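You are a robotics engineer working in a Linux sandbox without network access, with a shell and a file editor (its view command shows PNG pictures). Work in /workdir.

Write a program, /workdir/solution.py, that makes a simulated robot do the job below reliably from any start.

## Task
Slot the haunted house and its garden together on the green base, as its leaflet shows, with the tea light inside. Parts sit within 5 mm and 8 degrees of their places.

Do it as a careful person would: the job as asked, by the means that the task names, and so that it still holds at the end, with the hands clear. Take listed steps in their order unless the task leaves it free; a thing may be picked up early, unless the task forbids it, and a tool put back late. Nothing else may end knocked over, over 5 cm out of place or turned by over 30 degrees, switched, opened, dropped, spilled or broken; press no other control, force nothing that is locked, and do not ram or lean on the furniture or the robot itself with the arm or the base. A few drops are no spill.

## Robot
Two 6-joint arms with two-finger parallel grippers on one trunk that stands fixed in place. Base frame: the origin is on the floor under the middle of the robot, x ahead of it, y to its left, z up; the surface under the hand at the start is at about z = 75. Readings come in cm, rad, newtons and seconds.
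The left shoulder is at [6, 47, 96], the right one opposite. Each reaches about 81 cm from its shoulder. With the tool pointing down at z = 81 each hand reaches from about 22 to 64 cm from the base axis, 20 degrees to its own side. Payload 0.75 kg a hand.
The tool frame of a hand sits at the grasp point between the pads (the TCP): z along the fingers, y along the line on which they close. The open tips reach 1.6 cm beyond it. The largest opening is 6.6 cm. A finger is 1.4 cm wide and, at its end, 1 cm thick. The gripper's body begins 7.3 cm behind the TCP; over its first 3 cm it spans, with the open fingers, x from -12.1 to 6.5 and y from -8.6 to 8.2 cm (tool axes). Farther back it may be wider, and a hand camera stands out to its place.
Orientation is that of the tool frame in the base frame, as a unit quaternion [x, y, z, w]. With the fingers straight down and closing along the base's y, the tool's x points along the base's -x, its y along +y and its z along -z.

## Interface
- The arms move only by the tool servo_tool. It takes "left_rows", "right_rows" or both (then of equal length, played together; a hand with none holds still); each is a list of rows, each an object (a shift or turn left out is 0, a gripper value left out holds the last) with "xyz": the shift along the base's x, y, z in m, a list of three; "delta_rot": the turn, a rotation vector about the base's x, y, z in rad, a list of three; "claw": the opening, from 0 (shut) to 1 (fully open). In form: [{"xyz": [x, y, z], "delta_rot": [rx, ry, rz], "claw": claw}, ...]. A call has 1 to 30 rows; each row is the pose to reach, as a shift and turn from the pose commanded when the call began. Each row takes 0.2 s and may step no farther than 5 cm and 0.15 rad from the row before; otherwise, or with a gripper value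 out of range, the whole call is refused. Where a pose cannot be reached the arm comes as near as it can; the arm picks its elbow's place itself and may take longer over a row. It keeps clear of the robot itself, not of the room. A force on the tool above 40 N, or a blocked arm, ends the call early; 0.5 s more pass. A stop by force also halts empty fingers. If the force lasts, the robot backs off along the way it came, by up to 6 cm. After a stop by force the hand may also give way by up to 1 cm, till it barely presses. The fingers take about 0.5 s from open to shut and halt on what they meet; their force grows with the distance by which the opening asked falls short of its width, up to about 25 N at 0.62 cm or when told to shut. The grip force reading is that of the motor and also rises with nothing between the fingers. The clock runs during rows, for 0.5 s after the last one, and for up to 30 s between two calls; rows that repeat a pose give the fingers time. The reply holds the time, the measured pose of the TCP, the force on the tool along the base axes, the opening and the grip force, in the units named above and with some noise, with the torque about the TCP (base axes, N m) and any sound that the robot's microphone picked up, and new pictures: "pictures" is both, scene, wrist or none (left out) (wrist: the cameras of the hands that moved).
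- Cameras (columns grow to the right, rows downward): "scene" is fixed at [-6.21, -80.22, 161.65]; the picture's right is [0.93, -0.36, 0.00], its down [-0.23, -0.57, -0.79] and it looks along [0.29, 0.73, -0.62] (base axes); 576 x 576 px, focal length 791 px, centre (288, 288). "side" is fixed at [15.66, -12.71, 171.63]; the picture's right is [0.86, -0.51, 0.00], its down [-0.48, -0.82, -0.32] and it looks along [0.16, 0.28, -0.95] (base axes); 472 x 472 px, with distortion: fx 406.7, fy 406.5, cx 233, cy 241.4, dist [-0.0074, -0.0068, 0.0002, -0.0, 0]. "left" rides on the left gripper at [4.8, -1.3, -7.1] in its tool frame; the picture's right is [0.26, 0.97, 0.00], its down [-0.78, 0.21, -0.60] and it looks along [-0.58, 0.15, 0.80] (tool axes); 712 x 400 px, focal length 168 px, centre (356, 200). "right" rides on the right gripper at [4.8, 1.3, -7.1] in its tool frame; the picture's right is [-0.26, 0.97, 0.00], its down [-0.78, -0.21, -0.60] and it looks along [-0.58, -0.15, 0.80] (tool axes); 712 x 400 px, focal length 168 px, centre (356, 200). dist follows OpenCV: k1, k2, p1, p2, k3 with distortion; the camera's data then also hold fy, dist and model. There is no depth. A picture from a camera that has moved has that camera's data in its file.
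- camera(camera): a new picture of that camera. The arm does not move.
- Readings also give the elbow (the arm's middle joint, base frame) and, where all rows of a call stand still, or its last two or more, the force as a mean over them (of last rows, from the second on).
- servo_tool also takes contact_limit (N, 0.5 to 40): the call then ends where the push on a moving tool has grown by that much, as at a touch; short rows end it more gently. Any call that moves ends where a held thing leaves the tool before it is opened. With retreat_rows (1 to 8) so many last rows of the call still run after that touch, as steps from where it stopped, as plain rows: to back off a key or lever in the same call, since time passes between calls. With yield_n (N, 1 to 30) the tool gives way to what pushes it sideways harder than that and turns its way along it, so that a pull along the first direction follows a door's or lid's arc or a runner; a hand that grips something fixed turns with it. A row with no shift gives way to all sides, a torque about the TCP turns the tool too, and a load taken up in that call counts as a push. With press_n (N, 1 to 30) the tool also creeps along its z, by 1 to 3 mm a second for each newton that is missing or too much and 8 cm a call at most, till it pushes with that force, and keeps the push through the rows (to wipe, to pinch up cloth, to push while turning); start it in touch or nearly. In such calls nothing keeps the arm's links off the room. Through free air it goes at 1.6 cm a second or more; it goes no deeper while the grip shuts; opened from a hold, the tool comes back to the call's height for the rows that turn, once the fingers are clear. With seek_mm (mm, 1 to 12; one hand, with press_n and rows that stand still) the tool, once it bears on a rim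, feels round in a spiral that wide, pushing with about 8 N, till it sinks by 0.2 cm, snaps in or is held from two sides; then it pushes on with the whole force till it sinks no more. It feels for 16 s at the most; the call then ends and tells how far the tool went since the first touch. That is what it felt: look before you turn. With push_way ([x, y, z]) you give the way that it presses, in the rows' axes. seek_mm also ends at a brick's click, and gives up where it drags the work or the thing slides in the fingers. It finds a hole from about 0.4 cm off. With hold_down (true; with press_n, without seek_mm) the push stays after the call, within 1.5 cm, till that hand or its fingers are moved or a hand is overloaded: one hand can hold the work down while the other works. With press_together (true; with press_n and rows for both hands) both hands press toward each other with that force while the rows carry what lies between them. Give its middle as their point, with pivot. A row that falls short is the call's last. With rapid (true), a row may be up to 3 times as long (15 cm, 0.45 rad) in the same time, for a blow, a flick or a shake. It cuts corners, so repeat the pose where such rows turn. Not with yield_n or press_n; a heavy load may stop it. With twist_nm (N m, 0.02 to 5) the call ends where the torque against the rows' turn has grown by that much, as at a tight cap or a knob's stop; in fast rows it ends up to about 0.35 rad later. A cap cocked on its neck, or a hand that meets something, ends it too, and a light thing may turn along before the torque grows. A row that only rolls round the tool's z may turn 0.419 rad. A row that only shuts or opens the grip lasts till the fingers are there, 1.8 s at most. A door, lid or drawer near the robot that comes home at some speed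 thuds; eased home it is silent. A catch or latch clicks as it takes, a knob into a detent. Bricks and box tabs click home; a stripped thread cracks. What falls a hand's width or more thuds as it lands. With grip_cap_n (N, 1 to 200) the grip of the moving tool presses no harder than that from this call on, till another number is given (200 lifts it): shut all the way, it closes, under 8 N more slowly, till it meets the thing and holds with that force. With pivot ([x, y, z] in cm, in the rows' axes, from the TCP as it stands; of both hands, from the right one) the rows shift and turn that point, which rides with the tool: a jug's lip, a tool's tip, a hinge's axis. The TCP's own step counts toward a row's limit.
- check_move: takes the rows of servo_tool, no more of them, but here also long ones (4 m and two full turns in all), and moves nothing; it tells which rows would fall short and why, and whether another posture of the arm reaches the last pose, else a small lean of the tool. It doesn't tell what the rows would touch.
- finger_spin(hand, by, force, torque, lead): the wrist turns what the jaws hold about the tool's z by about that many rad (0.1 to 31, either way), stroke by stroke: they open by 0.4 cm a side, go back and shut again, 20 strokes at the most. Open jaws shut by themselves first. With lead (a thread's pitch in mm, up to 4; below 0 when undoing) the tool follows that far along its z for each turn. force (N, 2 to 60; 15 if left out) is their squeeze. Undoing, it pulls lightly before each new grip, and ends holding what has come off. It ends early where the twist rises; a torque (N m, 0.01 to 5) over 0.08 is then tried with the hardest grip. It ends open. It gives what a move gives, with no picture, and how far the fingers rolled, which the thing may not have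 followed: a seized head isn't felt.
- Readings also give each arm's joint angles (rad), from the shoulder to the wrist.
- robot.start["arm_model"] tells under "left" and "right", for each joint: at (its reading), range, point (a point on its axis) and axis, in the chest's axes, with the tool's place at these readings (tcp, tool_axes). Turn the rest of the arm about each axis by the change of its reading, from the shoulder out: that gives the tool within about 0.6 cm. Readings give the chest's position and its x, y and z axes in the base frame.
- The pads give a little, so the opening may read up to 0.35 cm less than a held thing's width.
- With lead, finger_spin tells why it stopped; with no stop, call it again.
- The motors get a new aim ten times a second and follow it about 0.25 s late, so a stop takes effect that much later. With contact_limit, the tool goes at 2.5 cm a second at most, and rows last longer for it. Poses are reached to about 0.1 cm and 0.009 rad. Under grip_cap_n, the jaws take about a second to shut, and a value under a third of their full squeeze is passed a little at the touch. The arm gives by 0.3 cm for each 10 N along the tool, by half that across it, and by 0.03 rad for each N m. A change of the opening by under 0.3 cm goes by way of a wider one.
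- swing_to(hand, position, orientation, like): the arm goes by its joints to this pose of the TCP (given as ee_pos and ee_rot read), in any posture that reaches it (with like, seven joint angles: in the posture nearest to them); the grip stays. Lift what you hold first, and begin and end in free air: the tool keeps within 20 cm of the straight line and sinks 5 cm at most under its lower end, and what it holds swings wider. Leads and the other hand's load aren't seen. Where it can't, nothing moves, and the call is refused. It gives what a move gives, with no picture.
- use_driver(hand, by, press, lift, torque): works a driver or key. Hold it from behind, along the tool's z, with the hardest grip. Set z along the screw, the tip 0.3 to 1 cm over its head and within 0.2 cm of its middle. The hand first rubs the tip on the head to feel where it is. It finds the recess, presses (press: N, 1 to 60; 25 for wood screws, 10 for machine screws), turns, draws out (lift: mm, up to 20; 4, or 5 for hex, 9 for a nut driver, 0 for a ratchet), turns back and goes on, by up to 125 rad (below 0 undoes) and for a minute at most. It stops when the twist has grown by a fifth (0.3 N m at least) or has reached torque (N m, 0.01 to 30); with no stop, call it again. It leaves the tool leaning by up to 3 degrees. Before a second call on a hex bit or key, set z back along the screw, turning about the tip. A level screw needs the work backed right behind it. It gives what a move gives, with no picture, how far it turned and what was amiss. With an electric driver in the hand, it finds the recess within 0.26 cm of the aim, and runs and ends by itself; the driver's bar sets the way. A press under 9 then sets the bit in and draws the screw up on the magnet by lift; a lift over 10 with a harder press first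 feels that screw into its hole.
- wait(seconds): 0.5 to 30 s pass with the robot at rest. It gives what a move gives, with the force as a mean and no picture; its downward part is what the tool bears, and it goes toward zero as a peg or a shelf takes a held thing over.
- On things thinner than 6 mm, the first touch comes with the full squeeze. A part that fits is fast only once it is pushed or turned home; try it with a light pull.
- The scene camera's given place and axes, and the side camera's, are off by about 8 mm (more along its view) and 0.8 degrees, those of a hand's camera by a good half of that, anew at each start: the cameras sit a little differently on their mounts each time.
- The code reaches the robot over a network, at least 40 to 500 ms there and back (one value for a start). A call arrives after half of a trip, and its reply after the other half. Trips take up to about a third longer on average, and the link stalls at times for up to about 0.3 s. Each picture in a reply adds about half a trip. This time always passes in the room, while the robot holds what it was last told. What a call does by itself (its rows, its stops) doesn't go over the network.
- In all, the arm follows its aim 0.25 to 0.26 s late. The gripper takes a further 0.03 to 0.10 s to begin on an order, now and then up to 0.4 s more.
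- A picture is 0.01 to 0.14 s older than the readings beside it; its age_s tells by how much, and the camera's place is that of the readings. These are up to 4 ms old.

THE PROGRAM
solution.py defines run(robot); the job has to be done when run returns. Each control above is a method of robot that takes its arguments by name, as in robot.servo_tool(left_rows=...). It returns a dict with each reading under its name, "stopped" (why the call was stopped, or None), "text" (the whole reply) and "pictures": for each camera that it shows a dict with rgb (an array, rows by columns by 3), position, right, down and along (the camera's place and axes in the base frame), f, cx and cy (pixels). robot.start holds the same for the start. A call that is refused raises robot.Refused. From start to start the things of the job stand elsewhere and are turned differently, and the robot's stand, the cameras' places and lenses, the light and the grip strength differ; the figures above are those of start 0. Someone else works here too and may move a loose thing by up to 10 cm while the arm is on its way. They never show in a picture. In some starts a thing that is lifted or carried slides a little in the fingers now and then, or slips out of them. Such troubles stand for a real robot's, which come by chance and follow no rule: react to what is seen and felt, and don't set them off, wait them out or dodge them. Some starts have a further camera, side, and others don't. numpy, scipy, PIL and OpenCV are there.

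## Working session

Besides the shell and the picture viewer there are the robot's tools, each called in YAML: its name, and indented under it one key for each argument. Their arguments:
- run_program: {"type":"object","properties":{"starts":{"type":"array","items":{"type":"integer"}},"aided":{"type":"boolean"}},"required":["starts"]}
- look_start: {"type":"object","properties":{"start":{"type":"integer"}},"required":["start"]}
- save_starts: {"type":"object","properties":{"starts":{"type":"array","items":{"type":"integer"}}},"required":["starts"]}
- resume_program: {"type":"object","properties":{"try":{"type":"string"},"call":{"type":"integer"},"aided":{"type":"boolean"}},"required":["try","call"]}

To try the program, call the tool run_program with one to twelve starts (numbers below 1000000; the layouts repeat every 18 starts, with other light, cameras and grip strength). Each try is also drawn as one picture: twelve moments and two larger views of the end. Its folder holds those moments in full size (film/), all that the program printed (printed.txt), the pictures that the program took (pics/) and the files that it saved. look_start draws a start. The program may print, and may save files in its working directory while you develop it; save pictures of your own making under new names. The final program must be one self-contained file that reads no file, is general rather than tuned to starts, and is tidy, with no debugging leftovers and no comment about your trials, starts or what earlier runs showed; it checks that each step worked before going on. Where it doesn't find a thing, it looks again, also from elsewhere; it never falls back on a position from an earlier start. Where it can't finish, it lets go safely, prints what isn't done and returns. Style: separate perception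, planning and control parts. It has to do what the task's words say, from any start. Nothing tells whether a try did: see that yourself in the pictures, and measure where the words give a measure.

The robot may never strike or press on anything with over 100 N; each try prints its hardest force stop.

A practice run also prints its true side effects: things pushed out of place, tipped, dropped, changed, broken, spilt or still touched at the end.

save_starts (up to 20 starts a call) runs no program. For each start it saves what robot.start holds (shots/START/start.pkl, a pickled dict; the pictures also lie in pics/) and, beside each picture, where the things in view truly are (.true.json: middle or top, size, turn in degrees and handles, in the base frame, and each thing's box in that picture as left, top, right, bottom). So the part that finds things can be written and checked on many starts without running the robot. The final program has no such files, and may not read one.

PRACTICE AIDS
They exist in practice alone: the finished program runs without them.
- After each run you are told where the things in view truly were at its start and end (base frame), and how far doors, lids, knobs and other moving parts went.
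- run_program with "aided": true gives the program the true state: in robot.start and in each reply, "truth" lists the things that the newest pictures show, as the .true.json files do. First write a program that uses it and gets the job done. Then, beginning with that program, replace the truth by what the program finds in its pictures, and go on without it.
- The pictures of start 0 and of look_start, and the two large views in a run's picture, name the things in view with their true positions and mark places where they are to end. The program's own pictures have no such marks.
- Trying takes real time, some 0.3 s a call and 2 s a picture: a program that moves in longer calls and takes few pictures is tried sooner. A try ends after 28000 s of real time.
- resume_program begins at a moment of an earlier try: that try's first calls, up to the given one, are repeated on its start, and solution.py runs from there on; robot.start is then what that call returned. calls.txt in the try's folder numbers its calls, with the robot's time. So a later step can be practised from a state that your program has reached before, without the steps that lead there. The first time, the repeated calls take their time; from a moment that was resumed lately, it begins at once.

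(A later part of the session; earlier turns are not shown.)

```bash
cd /workdir; cat dev/src/m3_planning.py
```

```text
# ==================================================================================================
# Planning
# ==================================================================================================

FREE = 2.5
ROOMY, TIGHT = np.array([1.0, 1.3, 1.5]), np.array([0.35, 0.7, 0.5])
STEEPEST = 52.0
UNSTEADY = ("roof", "bat")
TABLE = box(-50, 150, -150, 150, TABLE_Z - 10, TABLE_Z, HIDDEN)
UNSEEN = (box(0, 150, -150, 150, TABLE_Z, TABLE_Z + 13, HIDDEN), box(58, 150, -150, 150, TABLE_Z, 101, HIDDEN))
NEIGHBOURS = box(-20, 30, -60, -17, -BOARD, 3.0, HIDDEN)
GRIP_AXES = pose(yaw=90, roll=180)
HAND_DOWN = pose(yaw=180, roll=180)


class Setback(Exception):
    """A step did not work out, and the part has to be looked at afresh."""


def outline_points(solids, pitch):
    points = np.concatenate([np.r_[solid.corners, solid.edge_point] for solid in solids])
    return points[np.unique(np.round(points / pitch), axis=0, return_index=True)[1]]


FINGER_POINTS = {sign: np.r_[FINGERS[sign][0].corners, outline_points(FINGERS[sign], 1.0)] for sign in (-1, 1)}
PALM_POINTS = {side: outline_points([*PALM, CAMERA_HOUSING[side]], 1.5) for side in SIDES}
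FOREARM_POINTS = outline_points([FOREARM], 3.0)


def other(side):
    return SIDES[1 - SIDES.index(side)]


def reachable(chain, tool):
    """The joints for a tool pose, if they stay off their limits and off a straight elbow or wrist."""
    joints = chain.solve(tool)
    if joints is None or joints[4] < 0.3 or stretch(chain, tool) > 0.98:
        return None
    return joints if within_limits(chain, joints, 0.14) else None


def within_limits(chain, joints, margin):
    return bool((joints > chain.limits[:, 0] + margin).all() and (joints < chain.limits[:, 1] - margin).all())


def stretch(chain, tool):
    """The share of the arm's length that a tool pose takes."""
    length = np.linalg.norm(chain.elbow - chain.shoulder) + np.linalg.norm(chain.wrist - chain.elbow)
    return np.linalg.norm(apply(tool @ inverse(chain.tool), chain.wrist) - chain.shoulder) / length


def from_blocks(blocks, points):
    """The least distance of points from convex blocks, each (frame's inverse, solid, margin)."""
    return min(solid.distance(apply(frame, points)).min() - margin for frame, solid, margin in blocks)


class Obstacles:
    """What one arm has to keep clear of: the ground, the robot's body and the things."""

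    def __init__(self, world, side, without=None, with_other_arm=True):
        self.side, self.chain, self.error = side, world.chains[side], world.error(side)
        self.ground = [(np.eye(4), TABLE, 0.0)]
        self.ground += [(inverse(world.frame(name)), SHAPES[name].solids[0], 0.0)
                        for name in BOARDS if name in world.local]
        self.body = [(np.eye(4), STAND, 0.0)]
        self.body += [(pose(*-chain.shoulder), solid, 0.0) for chain in world.chains.values() for solid in ARM_FOOT]
        self.blocks = [(np.eye(4), solid, 0.0) for solid in UNSEEN]
        if "leaflet" in world.local:
            self.blocks = [(inverse(world.frame("leaflet")), SHAPES["leaflet"].solids[0], 0.0),
                           (inverse(world.frame("garden rack")), NEIGHBOURS, 0.0)]
        clouds = [np.zeros((1, 4))]
        for name in world.things():
            if SHAPES[name].kind != "fixture" and name != without and world.parent[name] != side:
                points = apply(world.frame(name), SHAPES[name].points)
                unsteady = name in UNSTEADY and world.parent[name] == "base" and name != SUPPORT.get(without)
                clouds.append(np.c_[points, np.full(len(points), 0.4 * unsteady)])
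        self.points, self.margins = np.split(np.concatenate(clouds), [3], axis=1)
        self.tree = cKDTree(self.points)
        if with_other_arm:
            self.add_arm(world, other(side))

    def add_arm(self, world, side):
        tool = world.frame(side)
        self.blocks += [(inverse(tool @ local), solid, 0.5) for solid, local in hand_solids(side, world.gaps[side])]
        self.blocks.append((inverse(world.chains[side].forearm(world.true_joints(side))), FOREARM, 1.5))

    def part_clearance(self, name, frame):
        points = apply(frame, SHAPES[name].points[::2])
        return min(from_blocks(self.ground + self.body + self.blocks, points),
                   self.tree.query(points, distance_upper_bound=6)[0].min())

    def from_hand(self, tool, gap, points, margins=0.0):
        """The least distance of points from the hand."""
        points = apply(inverse(tool), points)
        near = (np.abs(points - [-3, 0, -10]) < [14, 13, 16]).all(1)
        points, margins = points[near], np.broadcast_to(margins, near.shape)[near]
        return min((solid.distance(points - local[:3, 3]) - margins).min(initial=np.inf)
                   for solid, local in hand_solids(self.side, gap))

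    def clearances(self, joints, gap):
        """The least distances of hand and forearm from the ground, the body and the things.

        The robot guards its body by its readings, so the hand has to be clear of it by these as well.
        """
        tool = self.chain.forward(joints)
        hand = np.concatenate([PALM_POINTS[self.side]] +
                              [FINGER_POINTS[sign] + [0, sign * gap / 2, 0] for sign in (-1, 1)])
        arm = np.r_[apply(tool, hand), apply(self.chain.forearm(joints), FOREARM_POINTS)]
        body = from_blocks(self.body, arm)
        if body < FREE + 2:
            body = min(body, from_blocks(self.body, apply(self.chain.forward(joints - self.error), hand)))
        things = min(from_blocks(self.blocks, arm), self.from_hand(tool, gap, self.points, self.margins[:, 0]))
        return np.array([from_blocks(self.ground, arm), body, things])

    def clearance(self, joints, gap):
        return self.clearances(joints, gap).min()


class Traveller:
    """Finds ways through free air for one arm and what it holds."""

    def __init__(self, world, side, gap=None, with_other_arm=True):
        self.chain, self.start = world.chains[side], world.true_joints(side)
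        self.gap = max(world.gaps[side], gap or 0)
        self.obstacles = Obstacles(world, side, with_other_arm=with_other_arm)
        self.load = world.held(side)
        self.grip = world.local.get(self.load)

    def clearance(self, joints):
        least = self.obstacles.clearance(joints, self.gap)
        if self.load:
            least = min(least, self.obstacles.part_clearance(self.load, self.chain.forward(joints) @ self.grip))
        return least

    def raised(self, tool, height, slant=0.0):
        """The joints for a pose this much higher, drawn towards the shoulder where the reach is short."""
        inward = unit((self.chain.shoulder - tool[:3, 3]) * [1, 1, 0])
        for draw in (0, 0.05, 0.12, 0.25, 0.5, 1.0):
            lifted = moved(tool, height * (UP + slant + draw * inward))
            if stretch(self.chain, lifted) < 0.986 - 0.0012 * min(height, 10):
                joints = self.chain.solve(lifted)
                if joints is not None and within_limits(self.chain, joints, 0.1):
                    return joints
        return None

    def slant(self, tool):
        """The sideways shift for each cm of height with which hand and load rise most freely from a pose."""
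        def crowding(slant):
            rises = [self.raised(tool, height, slant) for height in (1, 2, 3, 4.5, 6, 8)]
            return sum(9 if joints is None else max(1.8 - self.clearance(joints), 0) ** 2 for joints in rises)

        backwards = tool[:3, 2] / tool[2, 2] - UP
        return min((0 * backwards, backwards / 2, backwards), key=crowding)

    def free_above(self, tool, least=0.0, slant=0.0):
        """The joints for the lowest pose above a tool pose that lies in free air, or else the freest."""
        best = (-np.inf, None)
        for height in np.arange(least, least + 17, 1.0):
            joints = self.raised(tool, height, slant)
            if joints is not None:
                best = max(best, (min(self.clearance(joints), FREE), joints), key=lambda entry: entry[0])
                if best[0] >= FREE:
                    break
        return best[1]

    def _is_clear(self, stations, needed):
        for start, end in zip(stations, stations[1:]):
            count = int(np.abs((end - start) * [60, 60, 45, 25, 25, 12]).max() / 1.5) + 2
            shares = np.random.default_rng(0).permutation(np.linspace(0, 1, count))
            if any(self.clearance(start + share * (end - start)) < needed for share in shares):
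                return False
        return True

    def route(self, goal):
        """Stations in joint space that lead to the goal, by way of higher poses or a detour if need be."""
        needed = min(FREE - 0.5, self.clearance(self.start) - 0.3, self.clearance(goal) - 0.3)
        draws = np.random.default_rng(0).standard_normal((16, 6)) * [0.3, 0.2, 0.3, 0.3, 0.3, 0.3]
        high = [0.5, 0, 0, 0.5, 0.5, 0.5] * (self.start + goal) + [0, -0.3, 1.7, 0, 0, 0]
        detours = [[parking(self.chain)], *([joints] for joints in high + draws
                                            if joints[4] > 0.3 and within_limits(self.chain, joints, 0.14))]
        for between, height in itertools.product([[], *detours], (0, 92, 97, 102, 108, 114)):
            tops = [self.raised(tool, height - tool[2, 3]) if height > (tool := self.chain.forward(end))[2, 3]
                    else end for end in (self.start, goal)]
            if all(top is not None for top in tops):
                stations = [self.start, tops[0], *between, tops[1], goal]
                if self._is_clear(stations, needed):
                    return stations[1:]
        return None


def parking(chain):
    """The joints at which an arm is out of the other's way."""
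    return chain.solve(moved(HAND_DOWN, chain.shoulder + [24, -np.sign(chain.shoulder[1]) * 8, 10]))


@dataclass
class Place:
    """A pose for a part, given in a parent, and the heights over it at which the part enters a guide."""

    parent: str
    local: np.ndarray
    entries: tuple = (0.0,)
    final: bool = False

    def frame(self, world):
        return world.frame(self.parent) @ self.local


def final_place(name):
    parent = SUPPORT.get(name, "base")
    local = inverse(STEPS.get(parent, np.eye(4))) @ STEPS[name]
    return Place(parent, local, ENTRIES.get(name, (TAB_DEPTH,)), True)


class Descent:
    """The way of a held part down to a place: at a slant while it is high, and then straight.

    `aside` shifts the aim across the part.
    """

    def __init__(self, world, name, place):
        self.world, self.name, self.place = world, name, place
        self.side, self.grip = world.parent[name], world.local[name]
        self.clear, self.slant, self.aside = place.entries[0] + 1.0, 0.0, 0.0
        traveller = Traveller(world, self.side, with_other_arm=False)
        self.slant = traveller.slant(self.tool(self.clear))
        self.top = traveller.free_above(self.tool(self.clear), 1, self.slant)

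    def tool(self, height):
        """The tool's pose that has the part this high over its place."""
        shift = height * UP + max(height - self.clear, 0) * self.slant
        frame = moved(self.place.frame(self.world) @ pose(x=self.aside), shift)
        return frame @ inverse(self.world.local[self.name])

    def joints(self, height):
        joints = self.world.chains[self.side].solve(self.tool(height))
        if joints is None:
            raise Setback("the place is out of reach")
        return joints

    def height(self):
        return self.world.frame(self.name)[2, 3] - self.place.frame(self.world)[2, 3]

    def foot(self):
        """The part's lowest end in the tool frame."""
        return self.world.local[self.name] @ pose(z=SHAPES[self.name].foot[1])


def opening(name, releasing=False):
    """The gap with which the fingers come to a part, or leave it."""
    shape = SHAPES[name]
    return min(MAX_GAP, shape.width + ((1.8, 1.1) if shape.round else (1.6, 0.8))[releasing])


def grips(name):
    """The ways to hold a part, as the tool's pose in the part's frame and a cost."""
    shape = SHAPES[name]
    reach = pose(*((0.5 if shape.round else 0.0) * UP - TIP))
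    limit, askew = (162, (0, -22, 22, -44, 44)) if shape.kind == "pumpkin" else (45, (0,))
    return [(pose(0, y, z, pitch=twist, roll=tilt) @ GRIP_AXES @ reach, 0.7 * rank + abs(twist) / 4)
            for rank, (y, z) in enumerate(shape.pinches) for twist in askew
            for tilt in range(-limit, limit + 1, 18 if twist else 9)]


def spins(name):
    """The turns about its own z that leave a part as it is."""
    return [pose(yaw=yaw) for yaw in range(0, 360, 15 if SHAPES[name].round else 180)]


def levelled(name, frame):
    """The pose of a round part, spun so that its y is level."""
    rise = frame[2, :2]
    if SHAPES[name].round and np.linalg.norm(rise) > 0.2:
        return frame @ pose(yaw=np.degrees(np.arctan2(rise[1], rise[0])))
    return frame


class Handling:
    """Rates the ways in which the arms can take a part from a pose or leave it there."""

    def __init__(self, world, name, frame, taking):
        self.name, self.frame, self.chains = name, levelled(name, frame), world.chains
        self.gap = opening(name, not taking)
        self.obstacles = {side: Obstacles(world, side, name, with_other_arm=False) for side in SIDES}
        self.own = apply(self.frame, SHAPES[name].points)
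        self.spun, self.reached, self.rated = self.frame @ np.array(spins(name)), {}, {}

    def postures(self, side, grip):
        """The spins at which an arm reaches a grip, each with a cost that leaves out the obstacles."""
        chain, key = self.chains[side], (side, grip.tobytes())
        if key not in self.reached:
            tools, found = self.spun @ grip, []
            leans = np.degrees(np.arccos(np.clip(-tools[:, 2, 2], -1, 1)))
            for index in np.flatnonzero((leans < STEEPEST) & (np.abs(tools[:, 2, 1]) < 0.4)):
                tool = tools[index]
                if (joints := reachable(chain, tool)) is not None:
                    strains = [leans[index] / 25, tool[2, 1] / 0.12, joints[5] / 3.5,
                               max(stretch(chain, tool) - 0.94, 0) / 0.03, max(0.7 - joints[4], 0) / 0.3]
                    found.append((np.square(strains).sum(), joints, self.spun[index]))
            self.reached[key] = sorted(found, key=lambda entry: entry[0])
        return self.reached[key]

    def best(self, side, grip):
        """The least cost of a grip, and the part's pose with the spin that gives it."""
        key, best = (side, grip.tobytes()), (np.inf, None)
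        if key not in self.rated:
            for cost, joints, frame in self.postures(side, grip):
                if cost < best[0]:
                    cost += self._crowding(side, joints, frame @ grip, best[0] - cost)
                    best = min(best, (cost, frame), key=lambda entry: entry[0])
            self.rated[key] = best
        return self.rated[key]

    def _crowding(self, side, joints, tool, bound):
        """The cost of the tightest spots on the way straight up from a tool pose."""
        obstacles, least, cost = self.obstacles[side], np.full(3, np.inf), 0.0
        for height in (0, 1.5, 3.5, 6, 9):
            raised = moved(tool, height * UP)
            joints = self.chains[side].solve(raised) if height else joints
            if joints is None:
                return cost if height > 6 else np.inf
            least = np.minimum(least, obstacles.clearances(joints, self.gap))
            if least.min() < -0.1 or obstacles.from_hand(raised, self.gap, self.own) < 0.03:
                return np.inf
            cost = ([2, 8, 5] * np.maximum(ROOMY - least, 0) ** 2 + 30 * np.maximum(TIGHT - least, 0)).sum()
            if cost > bound:
                break
        return cost


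def best_leg(source, target, choices, limit=np.inf):
    """The cheapest of the (side, grip, cost) choices that suits both ends, as (cost, side, grip).

    Where none is cheaper than the limit, that is returned, with no side and no grip.
    """
    ends, bounds, best = [end for end in (source, target) if end], [], (limit, None, None)
    for side, grip, cost in choices:
        if cost < limit and all(end.postures(side, grip) for end in ends):
            bounds.append((cost + sum(end.postures(side, grip)[0][0] for end in ends), side, grip, cost))
    for bound, side, grip, cost in sorted(bounds, key=lambda entry: entry[0]):
        if bound < best[0]:
            for end in ends:
                cost += end.best(side, grip)[0] if cost < best[0] else 0
            best = min(best, (cost, side, grip), key=lambda entry: entry[0])
    return best


def spare_slots(world, name):
    """Free slots or holes of the base in which a part can stand for a while."""
    shape = SHAPES[name]
    half, lowest = shape.foot
    places = {"plate": [Place("base", pose(x, y, -TAB_DEPTH - lowest), (TAB_DEPTH,))
                        for x, y, length in sorted(SLOTS["base"], key=lambda slot: -slot[2]) if length >= half],
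              "pumpkin": [Place("base", pose(x, y), (PEG,)) for x, y in HOLES["base"]]}.get(shape.kind, [])
    obstacles = Obstacles(world, SIDES[0], name, with_other_arm=False)
    return [place for place in places
            if obstacles.tree.query(apply(place.frame(world), shape.points))[0].min() > 0.8]


def spare_ground(world, name, boards=BOARDS, most=5):
    """Free, even spots on the boards where a part can lie for a while."""
    shape, found = SHAPES[name], []
    obstacles = Obstacles(world, SIDES[0], name, with_other_arm=False)
    support = 2.0 if shape.round else shape.radius - 1.5
    for board in boards:
        half_x, half_y = SHAPES[board].corners.max(0)[:2] - support - 0.5
        pits = [(x, y + along) for x, y, half in SLOTS[board] for along in np.linspace(-half, half, 7)]
        pits += [*HOLES[board], *([(3, 0), *arc(3, 0, 2)] if board == "base" else [])]
        for spot in itertools.product(np.arange(-half_x, half_x, 1.0), np.arange(-half_y, half_y, 1.0)):
            centre = apply(world.frame(board), [*spot, 1.5])
            room = obstacles.tree.query(centre)[0] - shape.radius
            if room > 2.4 and (not shape.round or np.linalg.norm(np.subtract(pits, spot), axis=1).min() > 1.9):
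                far = max(np.linalg.norm(centre - world.chains[side].shoulder) for side in SIDES)
                found.append((far - 2 * min(room, 5), board, spot, centre))
    kept = []
    for _, board, spot, centre in sorted(found, key=lambda entry: entry[0]):
        if len(kept) < most and all(np.linalg.norm(centre - entry[2]) > 6 for entry in kept):
            kept.append((board, spot, centre))
    rests = list(itertools.product(shape.rests[1:], range(0, 360, 90))) if shape.kind == "pumpkin" else [(0, 0)]
    return [Place(board, pose(*spot) @ resting(shape, *rest)) for board, spot, _ in kept for rest in rests]


@dataclass
class Transfer:
    """One arm takes a part from `source` with a grip and leaves it at a place."""

    cost: float
    side: str
    grip: np.ndarray
    source: np.ndarray
    place: Place


RELAY_COST = 7.0
STRANDED = 40.0


def built_up(world, name):
    """A copy of the world in which the steps before that of a part are done."""
    later = world.copy()
    for part in itertools.takewhile(lambda part: part != name, STEPS):
        later.put(part, "base", STEPS[part], SEATED)
    return later


def plan_transfer(world, name, failed=(), later=None):
    """The next move of a part: to its final place or, where no grip serves both ends, to a spare one.

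    Grips like the `failed` (side, grip) cost more. Given a `later` world, the part is set aside on a rack.
    """
    def surcharge(side, grip):
        return 3 * sum(side == hand and np.abs(to_twist(inverse(grip) @ tried) / spread(1, 12)).max() < 1
                       for hand, tried in failed)

    def stops():
        if not later:
            yield from ((place, RELAY_COST) for place in spare_slots(world, name))
        if SHAPES[name].kind != "plate":
            yield from ((place, RELAY_COST + 4) for place in spare_ground(world, name, BOARDS[bool(later):]))

    holder = world.parent[name] if world.parent[name] in SIDES else None
    any_grip = [(side, grip, cost + surcharge(side, grip)) for side in SIDES for grip, cost in grips(name)]
    from_above = [(side, grip, cost + angle_between(grip[:3, 2], -UP) / 3) for side, grip, cost in any_grip]
    first = [(holder, inverse(world.local[name]), 0)] if holder else any_grip
    source = None if holder else Handling(world, name, world.frame(name), True)
    final = final_place(name)
    goal = Handling(later or world, name, final.frame(later or world), False)
    best = (np.inf,) * 5 if later else (*best_leg(source, goal, first), goal, final)
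    for place, detour in stops():
        if best[0] < detour + 4:
            break
        stop = Handling(world, name, place.frame(world), True)
        cost, side, grip = best_leg(source, stop, first, best[0] - detour - 2)
        if side and (holder or mismatch(SHAPES[name], stop.frame, source.frame) > 1):
            onward = Handling(later, name, place.frame(world), True) if later else stop
            rest, last, _ = best_leg(onward, goal, any_grip, best[0] - detour - cost)
            cost += detour + (rest if last else STRANDED + best_leg(onward, None, from_above)[0])
            best = min(best, (cost, side, grip, stop, place), key=lambda option: option[0])
    cost, side, grip, target, place = best
    if not np.isfinite(cost):
        return None
    local = inverse(world.frame(place.parent)) @ target.best(side, grip)[1]
    return Transfer(cost, side, grip, source and source.best(side, grip)[1], replace(place, local=local))


def hemmed_in(world, name):
    """Whether a part had better be set aside before the others go up round it."""
    later = built_up(world, name)
    left = plan_transfer(later, name)
    if left and left.cost < 25:
        return False
    aside = plan_transfer(world, name, later=later)
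    return bool(aside) and (not left or aside.cost + 5 < left.cost)


def sight_line(side):
    """A frame at a hand's camera whose z points at the part of the picture that the fingers leave free."""
    return pose(*CAMERA_MOUNT[side][:3, 3], pitch=-12)


def viewpoints(world, side, target, obstacles, elevations=(25, 42, 60), distances=(17, 22, 29)):
    """For each direction, the nearest reachable and free pose from which a camera looks at a point."""
    for elevation, azimuth in itertools.product(elevations, range(0, 360, 30)):
        for distance, spin in itertools.product(distances, (180, 0, 90, -90)):
            sight = pose(*target, yaw=azimuth, pitch=-90 - elevation) @ pose(z=-distance, yaw=spin)
            tool = sight @ inverse(sight_line(side))
            joints = reachable(world.chains[side], tool)
            if (joints is not None and abs(joints[3]) < 1.4 and stretch(world.chains[side], tool) < 0.96 and
                    obstacles.clearance(joints, MAX_GAP) > FREE + 0.7):
                yield joints
                break


def blur_left(world, side, joints, name):
    """How uncertain a part's corners would still be after a look from these joints."""
    twin = world.supposing(side, joints)
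    twin.gaps[side] = MAX_GAP
    edges = visible_edges(twin, View(twin, side), name)
    weight = edges.weight * np.where(edges.known.all(1), 1, 0.5)
    weight *= min(1.0, INDEPENDENT_EDGES / (weight.sum() + 1e-9))
    shape = SHAPES[name]
    carry = adjoint(pose(*shape.centre))
    prior = carry @ np.diag(spread((0.3 if shape.round else 0.1, 0.3, 0.3), 4) ** 2) @ carry.T
    after = np.linalg.inv(np.linalg.inv(prior) + (edges.rows.T * weight) @ edges.rows / EDGE_NOISE ** 2)
    corners = shape.corners * [0, 0, 1] if shape.round else shape.corners
    pull = np.concatenate([np.broadcast_to(np.eye(3), (len(corners), 3, 3)), -skew(corners)], axis=2)
    return np.sqrt(np.einsum("nij,jk,nik->", pull, after, pull) / len(corners))


def best_viewpoints(world, side, name, obstacles):
    """Joints from which an arm can look at a part, the most telling first."""
    target, now = world.centre(name), world.true_joints(side)
    found = list(viewpoints(world, side, target, obstacles))
    if world.gaps[side] > MAX_GAP - 0.5 and obstacles.clearance(now, MAX_GAP) > FREE:
        found.append(now)
    return sorted(found, key=lambda joints: blur_left(world, side, joints, name) + 0.008 * np.abs(joints - now).max())


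def search_viewpoint(world, side, spot, taken, distances):
    """Joints from which an arm looks closely down at a spot, away from the camera places already taken."""
    chain, now = world.chains[side], world.true_joints(side)

    def cost(joints):
        camera = apply(chain.forward(joints), CAMERA_MOUNT[side][:3, 3])
        apart = min([np.linalg.norm(camera - place) for place in taken] + [14])
        return np.abs(joints - now).max() - apart / 3 + np.linalg.norm(camera - spot) / 3

    obstacles = Obstacles(world, side, with_other_arm=False)
    return min(viewpoints(world, side, spot, obstacles, (45, 60, 75), distances), key=cost, default=None)
```

```bash
cd /workdir; cat dev/src/m4_control.py
```

```text
# ==================================================================================================
# Control
# ==================================================================================================

DEAD_BAND = np.array([4.6, 13.0, 6.2, 2.6, 2.3, 5.3]) / 1000
SCATTER = np.array([2.2, 2.5, 3.0, 2.2, 2.6, 3.2]) / 1000
ENCODER_STEP = 0.00153
ROW_SHIFT, ROW_TURN, ROWS_PER_CALL = 3.5, 0.125, 21
STIFFNESS = 12.0
HARDEST_PUSH = 13.0


class Arms:
    """Moves the arms through joint angles, and takes up the play of each joint as it reverses.

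    `aim` holds the readings at which an arm would rest if nothing touched it, and `play` how far each
    joint's command stands off that.
    """

    def __init__(self, robot, world):
        self.robot, self.world, self.reply = robot, world, robot.start
        self.aim = dict(world.joints)
        self.play = {side: np.zeros(6) for side in SIDES}

    def _call(self, **arguments):
        try:
            self.reply = self.robot.servo_tool(**arguments)
        except self.robot.Refused as refusal:
            raise Setback(f"a move was refused ({refusal})") from refusal
        self.world.read(self.reply)
        return self.reply

    def pictures(self, sides):
        """Views of the hands' cameras, with the arms at rest."""
        reply = self._call(pictures="wrist", **{side + "_rows": [{"xyz": [0, 0, 0]}] for side in sides})
        self.world.age()
        return [View(self.world, side, reply["pictures"][side]) for side in sides]

    def push(self, side):
        """The force in N with which a hand presses down, the joints' friction included."""
        return self.reply[side + "_wrist_force"][2]

    def grip(self, side, gap):
        self._call(**{side + "_rows": [{"xyz": [0, 0, 0], "claw": gap / MAX_GAP}] * 2})

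    def _send(self, side, commands, gap=None, **options):
        """Plays commanded joints, from the present ones on. Returns whether nothing stopped the arm."""
        chain, tools = self.world.chains[side], []
        for last, command in zip(commands, commands[1:]):
            step = to_twist(inverse(chain.forward(last)) @ chain.forward(command))
            count = int(max(np.linalg.norm(step[:3]) / 4.2, np.linalg.norm(step[3:]) / 0.14)) + 1
            tools += [chain.forward(joints) for joints in np.linspace(last, command, count + 1)[1:]]
        origin = chain.forward(commands[0])
        for first in range(0, len(tools), ROWS_PER_CALL):
            batch = tools[first:first + ROWS_PER_CALL]
            rows = [{"xyz": list((tool - origin)[:3, 3] / 100),
                     "delta_rot": list(to_twist(tool @ inverse(origin))[3:])} for tool in batch]
            if gap is not None:
                rows[0]["claw"] = gap / MAX_GAP
            if self._call(**{side + "_rows": rows}, **options)["stopped"]:
                return False
            origin = batch[-1]
        return True

    def follow(self, side, path, gap=None, pressing=False, **options):
        """Takes an arm through true joints, one for each row. Returns whether nothing stopped it.

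        When pressing, the arm is taken to stand off its aim by contact rather than by friction.
        """
        before, play = self.world.joints[side], self.play[side]
        aim = self.aim[side] if pressing else before
        commands = [aim + play]
        for joints in path - self.world.error(side):
            moving = np.abs(joints - aim) > 0.45 * ENCODER_STEP
            play = np.where(moving, np.sign(joints - aim) * DEAD_BAND, play)
            aim = np.where(moving, joints, aim)
            commands.append(aim + play)
        done = self._send(side, commands, gap, **options)
        after = self.world.joints[side]
        if not pressing:
            stuck = np.abs(after - before) < 1.5 * ENCODER_STEP
            play = np.where(stuck, np.clip(commands[-1] - after, -DEAD_BAND, DEAD_BAND), play)
        self.aim[side] = aim if pressing and done and "short by" not in self.reply["text"] else after
        self.play[side] = play if done else np.zeros(6)
        return done

    def relax(self, side):
        """Takes the push off an arm, so that nothing springs when the fingers open."""
        self._send(side, [self.aim[side] + self.play[side], self.world.joints[side]])
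        self.aim[side], self.play[side] = self.world.joints[side], np.zeros(6)

    def travel(self, side, stations, gap=None):
        """Goes through stations in joint space at an even pace, and ends gently."""
        chain, last, path = self.world.chains[side], self.world.true_joints(side), []
        for station in stations:
            tools = [chain.forward(joints) for joints in np.linspace(last, station, 25)]
            steps = np.array([to_twist(inverse(first) @ second) for first, second in zip(tools, tools[1:])])
            rows = 24 * (np.linalg.norm(steps.reshape(-1, 2, 3), axis=2) / [ROW_SHIFT, ROW_TURN]).max()
            if rows > 0.02:
                path += list(np.linspace(last, station, int(rows) + 2)[1:])
            last = station
        path = path or [last]
        if len(path) > 2:
            path.insert(-1, 0.3 * path[-2] + 0.7 * path[-1])
        for rows in (path, [last]):
            if not self.follow(side, rows, gap):
                break
            if (miss := np.linalg.norm(self.miss(side, chain.forward(last))[:3])) < 2.5 or miss > 5:
                return miss < 2.5
        return False

    def line(self, side, tool, pace=1.0, pressing=False, **options):
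        """Moves the tool straight to a pose, by `pace` cm a row."""
        chain = self.world.chains[side]
        start = chain.forward(self.aim[side] + self.world.error(side)) if pressing else self.world.frame(side)
        step = to_twist(inverse(start) @ tool)
        count = int(max(np.linalg.norm(step[:3]) / pace, np.linalg.norm(step[3:]) / 0.06)) + 1
        path = [chain.solve(start @ from_twist(step * share)) for share in np.linspace(0, 1, count + 1)[1:]]
        return all(joints is not None for joints in path) and self.follow(side, path, None, pressing, **options)

    def miss(self, side, tool, about=np.eye(4)):
        """The twist that is left to a tool pose, in a frame that rides with the tool."""
        return to_twist(inverse(self.world.frame(side) @ about) @ tool @ about)

    def dip(self, side, depth, **options):
        """Lowers the tool by the shoulder alone, so that no other joint adds its scatter."""
        return self.follow(side, [self.world.chains[side].swung(self.world.true_joints(side), -depth)], **options)

    def _correction(self, side, miss, effect):
        """The turns that best remove a miss, given that each joint that moves adds some scatter."""
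        options = []
        for chosen in itertools.product((0, 1), repeat=6):
            used = effect * chosen
            turns = np.linalg.solve(used.T @ used + np.eye(6) / 0.15 ** 2, used.T @ miss)
            scatter = SCATTER * np.where(turns * self.play[side] < 0, 1.4, 1)
            options.append((((used @ turns - miss) ** 2).sum() + ((used * scatter) ** 2).sum(), turns))
        return min(options, key=lambda option: option[0])[1]

    def settle(self, side, tool, about, tolerance, tries=4, dipping=False):
        """Corrects by the joint readings. Returns the miss that is left, in units of the tolerance.

        Before dipping, a miss along the arc of the shoulder counts by its height alone.
        """
        world = self.world
        for attempt in range(tries + 1):
            miss, scale = self.miss(side, tool, about), np.diag(1 / tolerance)
            effect = adjoint(inverse(world.frame(side) @ about)) @ world.chains[side].twists(world.true_joints(side))
            if dipping:
                scale[:, 2] -= (np.arange(6) != 2) * effect[:, 1] / effect[2, 1] / tolerance
            left = np.abs(scale @ miss).max()
            if attempt and self.push(side) > HARDEST_PUSH:
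                self.relax(side)
                return np.inf
            if left < 1 or attempt == tries:
                return left
            if np.linalg.norm(miss[:3]) > 0.8 or np.linalg.norm(miss[3:]) > 0.1:
                self.line(side, tool, 0.7)
            else:
                turns = self._correction(side, scale @ miss, scale @ effect)
                if not turns.any():
                    return left
                self.follow(side, [world.true_joints(side) + turns])
```

```bash
cd /workdir; cat dev/src/m2_perception.py | head -420
```

```text
# ==================================================================================================
# Perception
# ==================================================================================================

JOINT_OFFSET = np.radians([0.6, 0.6, 0.6, 1.6, 1.6, 4.5])
JOINT_DRIFT = 0.0015
MOUNT_ERROR = spread(0.3, 0.4)
IN_SLOT = spread((0.02, 0.05, 0.04), (0.5, 1.2, 0.5))
SEATED = spread(0.06, 0.8)
JOSTLED = spread((0.03, 0.1, 0.02), (0.3, 1.5, 0.3))
NEAR = 0.4


def eye(side):
    return side + " eye"


def tone(rgb, black=12):
    """Log brightness and two log colour ratios; differences near the black level count little."""
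    logs = np.log(np.maximum(rgb, 0) + black)
    return np.stack([logs.mean(-1), logs[..., 0] - logs[..., 1], logs[..., 2] - logs[..., 1]], -1)


def shaded(materials, rise):
    """The colours of materials on faces whose normals have this upward part."""
    return COLOURS[materials] * (0.62 + 0.38 * np.maximum(rise, -0.2))[..., None]


def lens_of(picture):
    return (float(picture["f"]), np.array([picture["cx"], picture["cy"]]) - 0.5,
            np.array(picture["rgb"].shape[1::-1]))


def blur_of(rgb):
    """The width in pixels of a sharp edge in this picture, as the search for edges will see it."""
    fine, coarse = (np.hypot(*np.gradient(cv2.GaussianBlur(rgb.mean(2), (0, 0), width))) for width in (0.6, 2))
    ridges = (coarse > np.percentile(coarse, 97)) & (fine >= 0.9 * cv2.dilate(fine, np.ones((3, 3))))
    ratio = np.percentile(fine[ridges] / coarse[ridges], 30)
    return float(np.clip(np.sqrt((4 - 0.6 ** 2) / max(ratio ** 2 - 1, 1)), 0.7, 1.4))


class View:
    """The picture of one hand's camera, or a planned one, with the readings that belong to it."""

    def __init__(self, world, side, picture=None):
        self.side, self.joints, self.gaps = side, dict(world.joints), dict(world.gaps)
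        self.focal, self.middle, self.size = world.lens[side]
        self.rgb = None if picture is None else world.balanced(side, picture["rgb"].astype(np.float32))
        self.blur = 1.0 if picture is None else blur_of(self.rgb)

    def project(self, points):
        return points[..., :2] / np.maximum(points[..., 2:], NEAR) * self.focal + self.middle

    def holds(self, pixels, margin=0):
        return ((pixels >= margin) & (pixels <= self.size - 1 - margin)).all(-1)

    def sample(self, pixels):
        pixels = pixels.astype(np.float32)
        return cv2.remap(self.rgb, pixels[..., 0], pixels[..., 1], cv2.INTER_LINEAR,
                         borderMode=cv2.BORDER_REPLICATE)


class World:
    """A Kalman filter over the poses of all things, the arms' joint errors and the camera mounts.

    Each thing has a pose in its parent: the table (None), another thing or a hand.
    """

    def __init__(self, start):
        chest = np.round(start["chest position"])
        self.chains = {side: Chain(start["arm_model"][side], chest) for side in SIDES}
        self.lens = {side: lens_of(start["pictures"][side]) for side in SIDES}
        self.joints, self.gaps, self.seen_at = {}, {}, {}
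        self.parent, self.local, self.gain = {}, {}, {}
        self.offset = {side: np.zeros(6) for side in SIDES}
        self.drift = {side: np.zeros(6) for side in SIDES}
        names = [*SIDES, *(side + " drift" for side in SIDES), *map(eye, SIDES), *SHAPES]
        self.index = {name: slice(6 * k, 6 * k + 6) for k, name in enumerate(names)}
        self.cov = np.zeros((6 * len(names), 6 * len(names)))
        for side in SIDES:
            self.loosen(side, JOINT_OFFSET)
            self.loosen(side + " drift", np.full(6, JOINT_DRIFT))
            self.put(eye(side), side, CAMERA_MOUNT[side], MOUNT_ERROR)
        self.read(start)

    def copy(self):
        twin = copy.copy(self)
        for name in ("parent", "local", "index", "offset", "drift", "cov", "joints", "gaps"):
            setattr(twin, name, getattr(self, name).copy())
        return twin

    def adopt(self, twin):
        self.__dict__.update(twin.__dict__)

    def read(self, reply):
        for side in SIDES:
            self.joints[side] = np.array(reply[side + "_joint angles"])[Chain.JOINTS]
            self.gaps[side] = reply[side + "_finger_gap"]

    def balanced(self, side, rgb):
        """A picture with its camera's exposure and cast taken out, as judged by the base's green."""
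        pixels = rgb[::3, ::3].reshape(-1, 3)
        red, green, blue = pixels.T
        lawn = pixels[(green > 70) & (green > 1.06 * red) & (green > 1.45 * blue) & (green < 2.4 * blue)]
        if len(lawn) > 400:
            gain = COLOURS[GREEN] / np.median(lawn, axis=0)
            self.gain[side] = 0.6 * self.gain.get(side, gain) + 0.4 * gain
        return rgb * self.gain.get(side, np.float32(1))

    def things(self):
        return [name for name in SHAPES if name in self.local]

    def held(self, side):
        return next((name for name in self.things() if self.parent[name] == side), None)

    def supposing(self, side, joints):
        """A copy of the world in which an arm has truly got to these joints."""
        twin = self.copy()
        twin.joints[side] = joints - self.error(side)
        return twin

    def put(self, name, parent, local, doubt, about=np.eye(4)):
        """Sets a pose afresh, with deviations along the axes of the frame `about` in the thing."""
        self.parent[name], self.local[name] = parent, local
        self.cov[self.index[name], :] = self.cov[:, self.index[name]] = 0
        self.loosen(name, doubt, about)

    def loosen(self, name, doubt, about=np.eye(4)):
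        carry = adjoint(about)
        self.cov[self.index[name], self.index[name]] += carry @ np.diag(doubt ** 2) @ carry.T

    def attach(self, name, parent):
        """Gives a thing another parent and leaves it where it is."""
        rows, span = self.relative_rows(name, parent), self.index[name]
        self.parent[name], self.local[name] = parent, self.within(name, parent)
        self.cov[span, :] = rows @ self.cov
        self.cov[:, span] = self.cov @ rows.T

    def swap(self, first, second):
        """Exchanges the names of two things that are alike."""
        for table in (self.parent, self.local, self.index):
            table[first], table[second] = table[second], table[first]

    def centre(self, name):
        return apply(self.frame(name), SHAPES[name].centre)

    def forget(self, name):
        self.local.pop(name, None)
        self.parent.pop(name, None)

    def age(self):
        """Lets the part of the joint errors that depends on posture fade with the arms' travel."""
        for side in SIDES:
            travel = np.abs(self.joints[side] - self.seen_at.get(side, self.joints[side]))
            keep = np.exp(-travel.max() / 0.4) * np.where(travel > 0, 0.93, 0.99)
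            rows = self.index[side + " drift"]
            self.drift[side] = self.drift[side] * keep
            self.cov[rows, :] *= keep[:, None]
            self.cov[:, rows] *= keep
            self.loosen(side + " drift", JOINT_DRIFT * np.sqrt(1 - keep ** 2))
            self.seen_at[side] = self.joints[side]

    def error(self, side):
        """What has to be added to an arm's joint readings."""
        return self.offset[side] + self.drift[side]

    def true_joints(self, side, view=None):
        return (view or self).joints[side] + self.error(side)

    def frame(self, name, view=None):
        """The pose in the base frame, now or at the time of a view."""
        if name is None:
            return np.eye(4)
        if name in SIDES:
            return self.chains[name].forward(self.true_joints(name, view))
        return self.frame(self.parent[name], view) @ self.local[name]

    def within(self, name, other, view=None):
        return inverse(self.frame(other, view)) @ self.frame(name, view)

    def _twist_rows(self, name, view):
        rows = np.zeros((6, len(self.cov)))
        while name is not None and name not in SIDES:
            rows[:, self.index[name]] = adjoint(self.frame(name, view))
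            name = self.parent[name]
        if name is not None:
            twists = self.chains[name].twists(self.true_joints(name, view))
            rows[:, self.index[name]] = rows[:, self.index[name + " drift"]] = twists
        return rows

    def relative_rows(self, name, other, view=None):
        """How the state moves a thing, in its own frame, as seen from another."""
        rows = self._twist_rows(name, view) - self._twist_rows(other, view)
        return adjoint(inverse(self.frame(name, view))) @ rows

    def nudge(self, change):
        for side in SIDES:
            self.offset[side] = self.offset[side] + change[self.index[side]]
            self.drift[side] = self.drift[side] + change[self.index[side + " drift"]]
        for name in self.local:
            self.local[name] = self.local[name] @ from_twist(change[self.index[name]])

    def absorb(self, rows, twist, information):
        """Takes in a fitted relative twist, which already honours the prior, and its information."""
        gain = self.cov @ rows.T
        prior = rows @ gain + 1e-12 * np.eye(6)
        self.nudge(gain @ np.linalg.solve(prior, twist))
        self.cov = self.cov - gain @ np.linalg.solve(np.eye(6) + information @ prior, information) @ gain.T
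        self.cov = (self.cov + self.cov.T) / 2

    def solids(self, name, view=None):
        """The solids of a thing or of a hand's fingers, with their poses in its frame."""
        if name in SIDES:
            return finger_solids((view or self).gaps[name])
        return [(solid, np.eye(4)) for solid in SHAPES[name].solids]

    def scene(self, view):
        """All that the camera of a view may see, as (name, solid, pose in the base frame)."""
        items = [(None, STAND, np.eye(4))]
        for name in [*self.things(), *SIDES]:
            frame = self.frame(name, view)
            items += [(name, solid, frame @ local) for solid, local in self.solids(name, view)]
        for side in SIDES:
            if side != view.side:
                frame = self.frame(side, view)
                items += [(side, solid, frame) for solid in (*PALM, CAMERA_HOUSING[side])]
                items.append((side, FOREARM, self.chains[side].forearm(self.true_joints(side, view))))
        return items


def clipped(loop):
    """The part of a polygon, in a camera's frame, that lies in front of the camera."""
    kept = []
    for start, end in zip(np.roll(loop, 1, 0), loop):
        if (start[2] > NEAR) != (end[2] > NEAR):
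            kept.append(start + (end - start) * (NEAR - start[2]) / (end[2] - start[2]))
        if end[2] > NEAR:
            kept.append(end)
    return np.array(kept)


def render(view, camera, items, pixels, fineness=3):
    """For each pixel: the index of the item that shows there (or -1), its material, rise and depth."""
    item_at, material = np.full(len(pixels), -1), np.full(len(pixels), OPEN)
    rise, depth = np.ones(len(pixels)), np.full(len(pixels), np.inf)
    rays = np.c_[(pixels - view.middle) / view.focal, np.ones(len(pixels))]
    to_camera = inverse(camera)
    for index, (_, solid, frame) in enumerate(items):
        relative = to_camera @ frame
        corners = apply(relative, solid.corners)
        if corners[:, 2].max() <= NEAR:
            continue
        whole, flat = corners[:, 2].min() > NEAR, view.project(corners)
        chosen = np.arange(len(pixels))
        if whole:
            (left, top), (right, bottom) = flat.min(0), flat.max(0)
            chosen = np.flatnonzero((pixels[:, 0] >= left) & (pixels[:, 0] <= right) &
                                    (pixels[:, 1] >= top) & (pixels[:, 1] <= bottom))
        if not len(chosen):
            continue
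        origin = pixels[chosen].min(0) - 1
        cells = np.round((pixels[chosen] - origin) * fineness).astype(int)
        canvas = np.zeros(cells.max(0)[::-1] + 2, np.uint8)
        lens = inverse(relative)[:3, 3]
        height = solid.normal @ lens - solid.offset
        order = np.lexsort((-np.linalg.norm(solid.centre - lens, axis=1) * (solid.layer == SIDE_LAYER),
                            solid.layer))
        for face in order[height[order] > 0]:
            span = slice(solid.first[face], solid.first[face + 1])
            loop = flat[span] if whole else clipped(corners[span])
            if len(loop):
                loop = loop if whole else view.project(loop)
                cv2.fillPoly(canvas, [np.round((loop - origin) * fineness * 8).astype(np.int32)],
                             int(face) + 1, shift=3)
        faces = canvas[cells[:, 1], cells[:, 0]].astype(int) - 1
        chosen, faces = chosen[faces >= 0], faces[faces >= 0]
        slope = -((solid.normal @ relative[:3, :3].T)[faces] * rays[chosen]).sum(1)
        distance = np.clip(height[faces] / np.maximum(slope, 1e-6), corners[:, 2].min(), corners[:, 2].max())
        nearer = distance < depth[chosen]
        chosen, faces = chosen[nearer], faces[nearer]
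        depth[chosen], item_at[chosen], material[chosen] = distance[nearer], index, solid.material[faces]
        rise[chosen] = (solid.normal @ frame[2, :3])[faces]
    return item_at, material, rise, depth


@dataclass
class Edges:
    """Points on the visible edges of one thing, and the colours expected on their two sides."""

    pixel: np.ndarray
    normal: np.ndarray
    rows: np.ndarray
    weight: np.ndarray
    colour: np.ndarray
    known: np.ndarray


PROBES = np.array([-3.4, -2.6, -1.85, -1.1, -0.4, 0.4, 1.1, 1.85, 2.6, 3.4])
BORDERS = (PROBES[1:] + PROBES[:-1]) / 2
INSIDE = len(PROBES) // 2 - 1


def blurred_edges(colour, blur):
    """From the colours at the probes: where an edge shows through the blur, its contrast, and the
    shares that the probes have in the colours to its two sides."""
    offsets, steps = np.linspace(-1, 1, 21), np.diff(colour, axis=1)
    slope = np.exp(-0.5 * ((offsets[:, None] - BORDERS) / blur) ** 2) @ steps
    peak = np.linalg.norm(slope, axis=2).argmax(1)
    steepest = slope[np.arange(len(peak)), peak]
    contrast = np.linalg.norm(steepest, axis=1)
    contrast *= (abs(offsets[peak]) < 0.95) & ((steepest * steps[:, INSIDE]).sum(1) > 0.45 * contrast ** 2)
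    flanks = offsets[peak, None, None] + [[-1.5], [1.5]]
    return offsets[peak], contrast, np.diff(ndtr((np.r_[-99, BORDERS, 99] - flanks) / blur))


def visible_edges(world, view, name):
    """Where the model expects clear edges of a thing; `rows` tells how its twist shifts each."""
    items, camera = world.scene(view), world.frame(eye(view.side), view)
    to_camera, pieces = inverse(camera), []
    for index, (owner, solid, frame) in enumerate(items):
        if owner == name and solid.material[0] != HIDDEN:
            relative = to_camera @ frame
            facing = solid.normal @ inverse(relative)[:3, 3] > solid.offset
            chosen = facing[solid.edge_face] & (solid.material[solid.edge_face] != OPEN)
            pieces.append(np.c_[apply(relative, solid.edge_point[chosen]),
                                solid.edge_step[chosen] @ relative[:3, :3].T,
                                solid.material[solid.edge_face[chosen]], np.full(chosen.sum(), index)])
    table = np.concatenate(pieces)
    table = table[(table[:, 2] > 1.5) & view.holds(view.project(table[:, :3]), 5)]
    point, step, (own_material, own_item) = table[:, :3], table[:, 3:6], table[:, 6:].T
    pixel = view.project(point)
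    run = view.project(point + step / 2) - view.project(point - step / 2)
    normal = unit(np.c_[-run[:, 1], run[:, 0]])
    probes = pixel[:, None] + PROBES[:, None] * normal[:, None]
    item, material, rise, _ = (found.reshape(-1, len(PROBES))
                               for found in render(view, camera, items, probes.reshape(-1, 2)))
    material = np.where(material == PAPER, OPEN, material) if name != "leaflet" else material
    colour = shaded(material, rise)
    bias, contrast, blend = blurred_edges(colour, view.blur)
    good = ((item[:, INSIDE] == own_item) & (material[:, INSIDE] == own_material) & (contrast > 22) &
            (material[:, INSIDE] != material[:, INSIDE + 1]) & (material[:, 1:-1] != HIDDEN).all(1))
    pull = np.c_[normal * view.focal, -(normal * (pixel - view.middle)).sum(1)] / point[:, 2:]
    to_thing = inverse(world.frame(name, view)) @ camera
    pull = pull @ to_thing[:3, :3].T
    rows = np.c_[pull, np.cross(apply(to_thing, point), pull)]
    weight = np.minimum(np.linalg.norm(run, axis=1) / 3, 2) * np.clip(contrast / 80, 0.3, 1)
    known = (blend * (material != OPEN)[:, None]).sum(2) > 0.7
    return Edges(*(column[good] for column in (
        pixel + bias[:, None] * normal, normal, rows, weight, blend @ colour, known)))


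TONE_ERROR = np.array([0.36, 0.14, 0.165])


def edge_candidates(view, edges, reach, most=4):
    """The offsets along each normal at which the picture has an edge, and how well each fits."""
    offsets = np.arange(-2 * reach - 5, 2 * reach + 6) / 2
    line = edges.pixel[:, None] + offsets[:, None] * edges.normal[:, None]
    along = (edges.normal[:, ::-1] * [1, -1])[:, None]
    profile = sum(view.sample(line + shift * along) for shift in (-0.8, 0, 0.8)) / 3
    slope = 2 * np.linalg.norm(gaussian_filter1d(profile, 1.2, axis=1, order=1), axis=2)
    before, at, after = slope[:, 3:-5], slope[:, 4:-4], slope[:, 5:-3]
    tones = tone(gaussian_filter1d(profile, 0.8, axis=1), 30)
    misfit = np.stack([tones[:, 1:-7], tones[:, 7:-1]], 2) - tone(edges.colour, 30)[:, None]
    cost = (((misfit / TONE_ERROR) ** 2).sum(3) * edges.known[:, None]).sum(2) / 2
    step_cost = (((misfit[:, :, 0] - misfit[:, :, 1]) / TONE_ERROR) ** 2).sum(2)
    cost += np.where(edges.known.all(1)[:, None], step_cost / 2, cost + 0.5)
    brightness = (profile[:, 4:-4].mean(2) + 40) / 140
    fit = np.exp(-cost / 2) * np.clip((at / brightness - 5) / 14, 0, 1) * ((at > before) & (at >= after))
    place = offsets[4:-4] + 0.25 * (before - after) / np.minimum(before - 2 * at + after, -1e-6)
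    best = np.argsort(-fit, axis=1)[:, :most]
    return np.take_along_axis(place, best, 1), np.take_along_axis(fit, best, 1)


EDGE_NOISE = 0.55
CLUTTER = 0.06
CLEAR = 0.62
INDEPENDENT_EDGES = 45
MODEL_ERROR = np.diag(spread(0.012, 0.05) ** 2)


def fit_twist(edges, places, fits, prior, start, explore):
    """The twist that lays the edges on most of their candidates, by soft matching.

    `places` count from the twist zero. With `explore`, it sets out from many draws of the prior.
    Returns the twist, its information, how well each edge is matched and the log likelihood.
    """
    rows, weight = edges.rows, edges.weight * min(1.0, INDEPENDENT_EDGES / edges.weight.sum())
    squares = (rows[:, :, None] * rows[:, None]).reshape(len(rows), 36)
    stiffness = np.linalg.inv(prior)
    twists, widths = start[None], [1.0, 0.7, EDGE_NOISE, EDGE_NOISE, EDGE_NOISE]
    if explore:
        draws = np.random.default_rng(0).standard_normal((explore, 6)) @ np.linalg.cholesky(prior).T
        twists, widths = np.r_[twists, draws], [3.0, 2.2, 1.5] + widths
    for width in widths:
        pull = fits * np.exp(-0.5 * ((places - (twists @ rows.T)[..., None]) / width) ** 2)
        total = pull.sum(2) + CLUTTER
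        match = 1 - CLUTTER / total
        likelihood = np.log(total / CLUTTER) @ weight - 0.5 * ((twists @ stiffness) * twists).sum(1)
        if width < 2 and len(twists) > 12:
            best = np.argsort(-likelihood)[:max(12, len(twists) // 2)]
            twists, pull, total, match, likelihood = (
                array[best] for array in (twists, pull, total, match, likelihood))
        information = ((match * weight) @ squares).reshape(-1, 6, 6) / width ** 2
        demand = ((pull * places).sum(2) / total * weight) @ rows / width ** 2
        twists = np.linalg.solve(information + stiffness, demand[..., None])[..., 0]
    best = likelihood.argmax()
    return twists[best], information[best], match[best], likelihood[best]


@dataclass
class Sighting:
    """How many edges of a thing a view should show, and which share of them it does."""

    amount: float = 0.0
    share: float = 0.0

    def __bool__(self):
```

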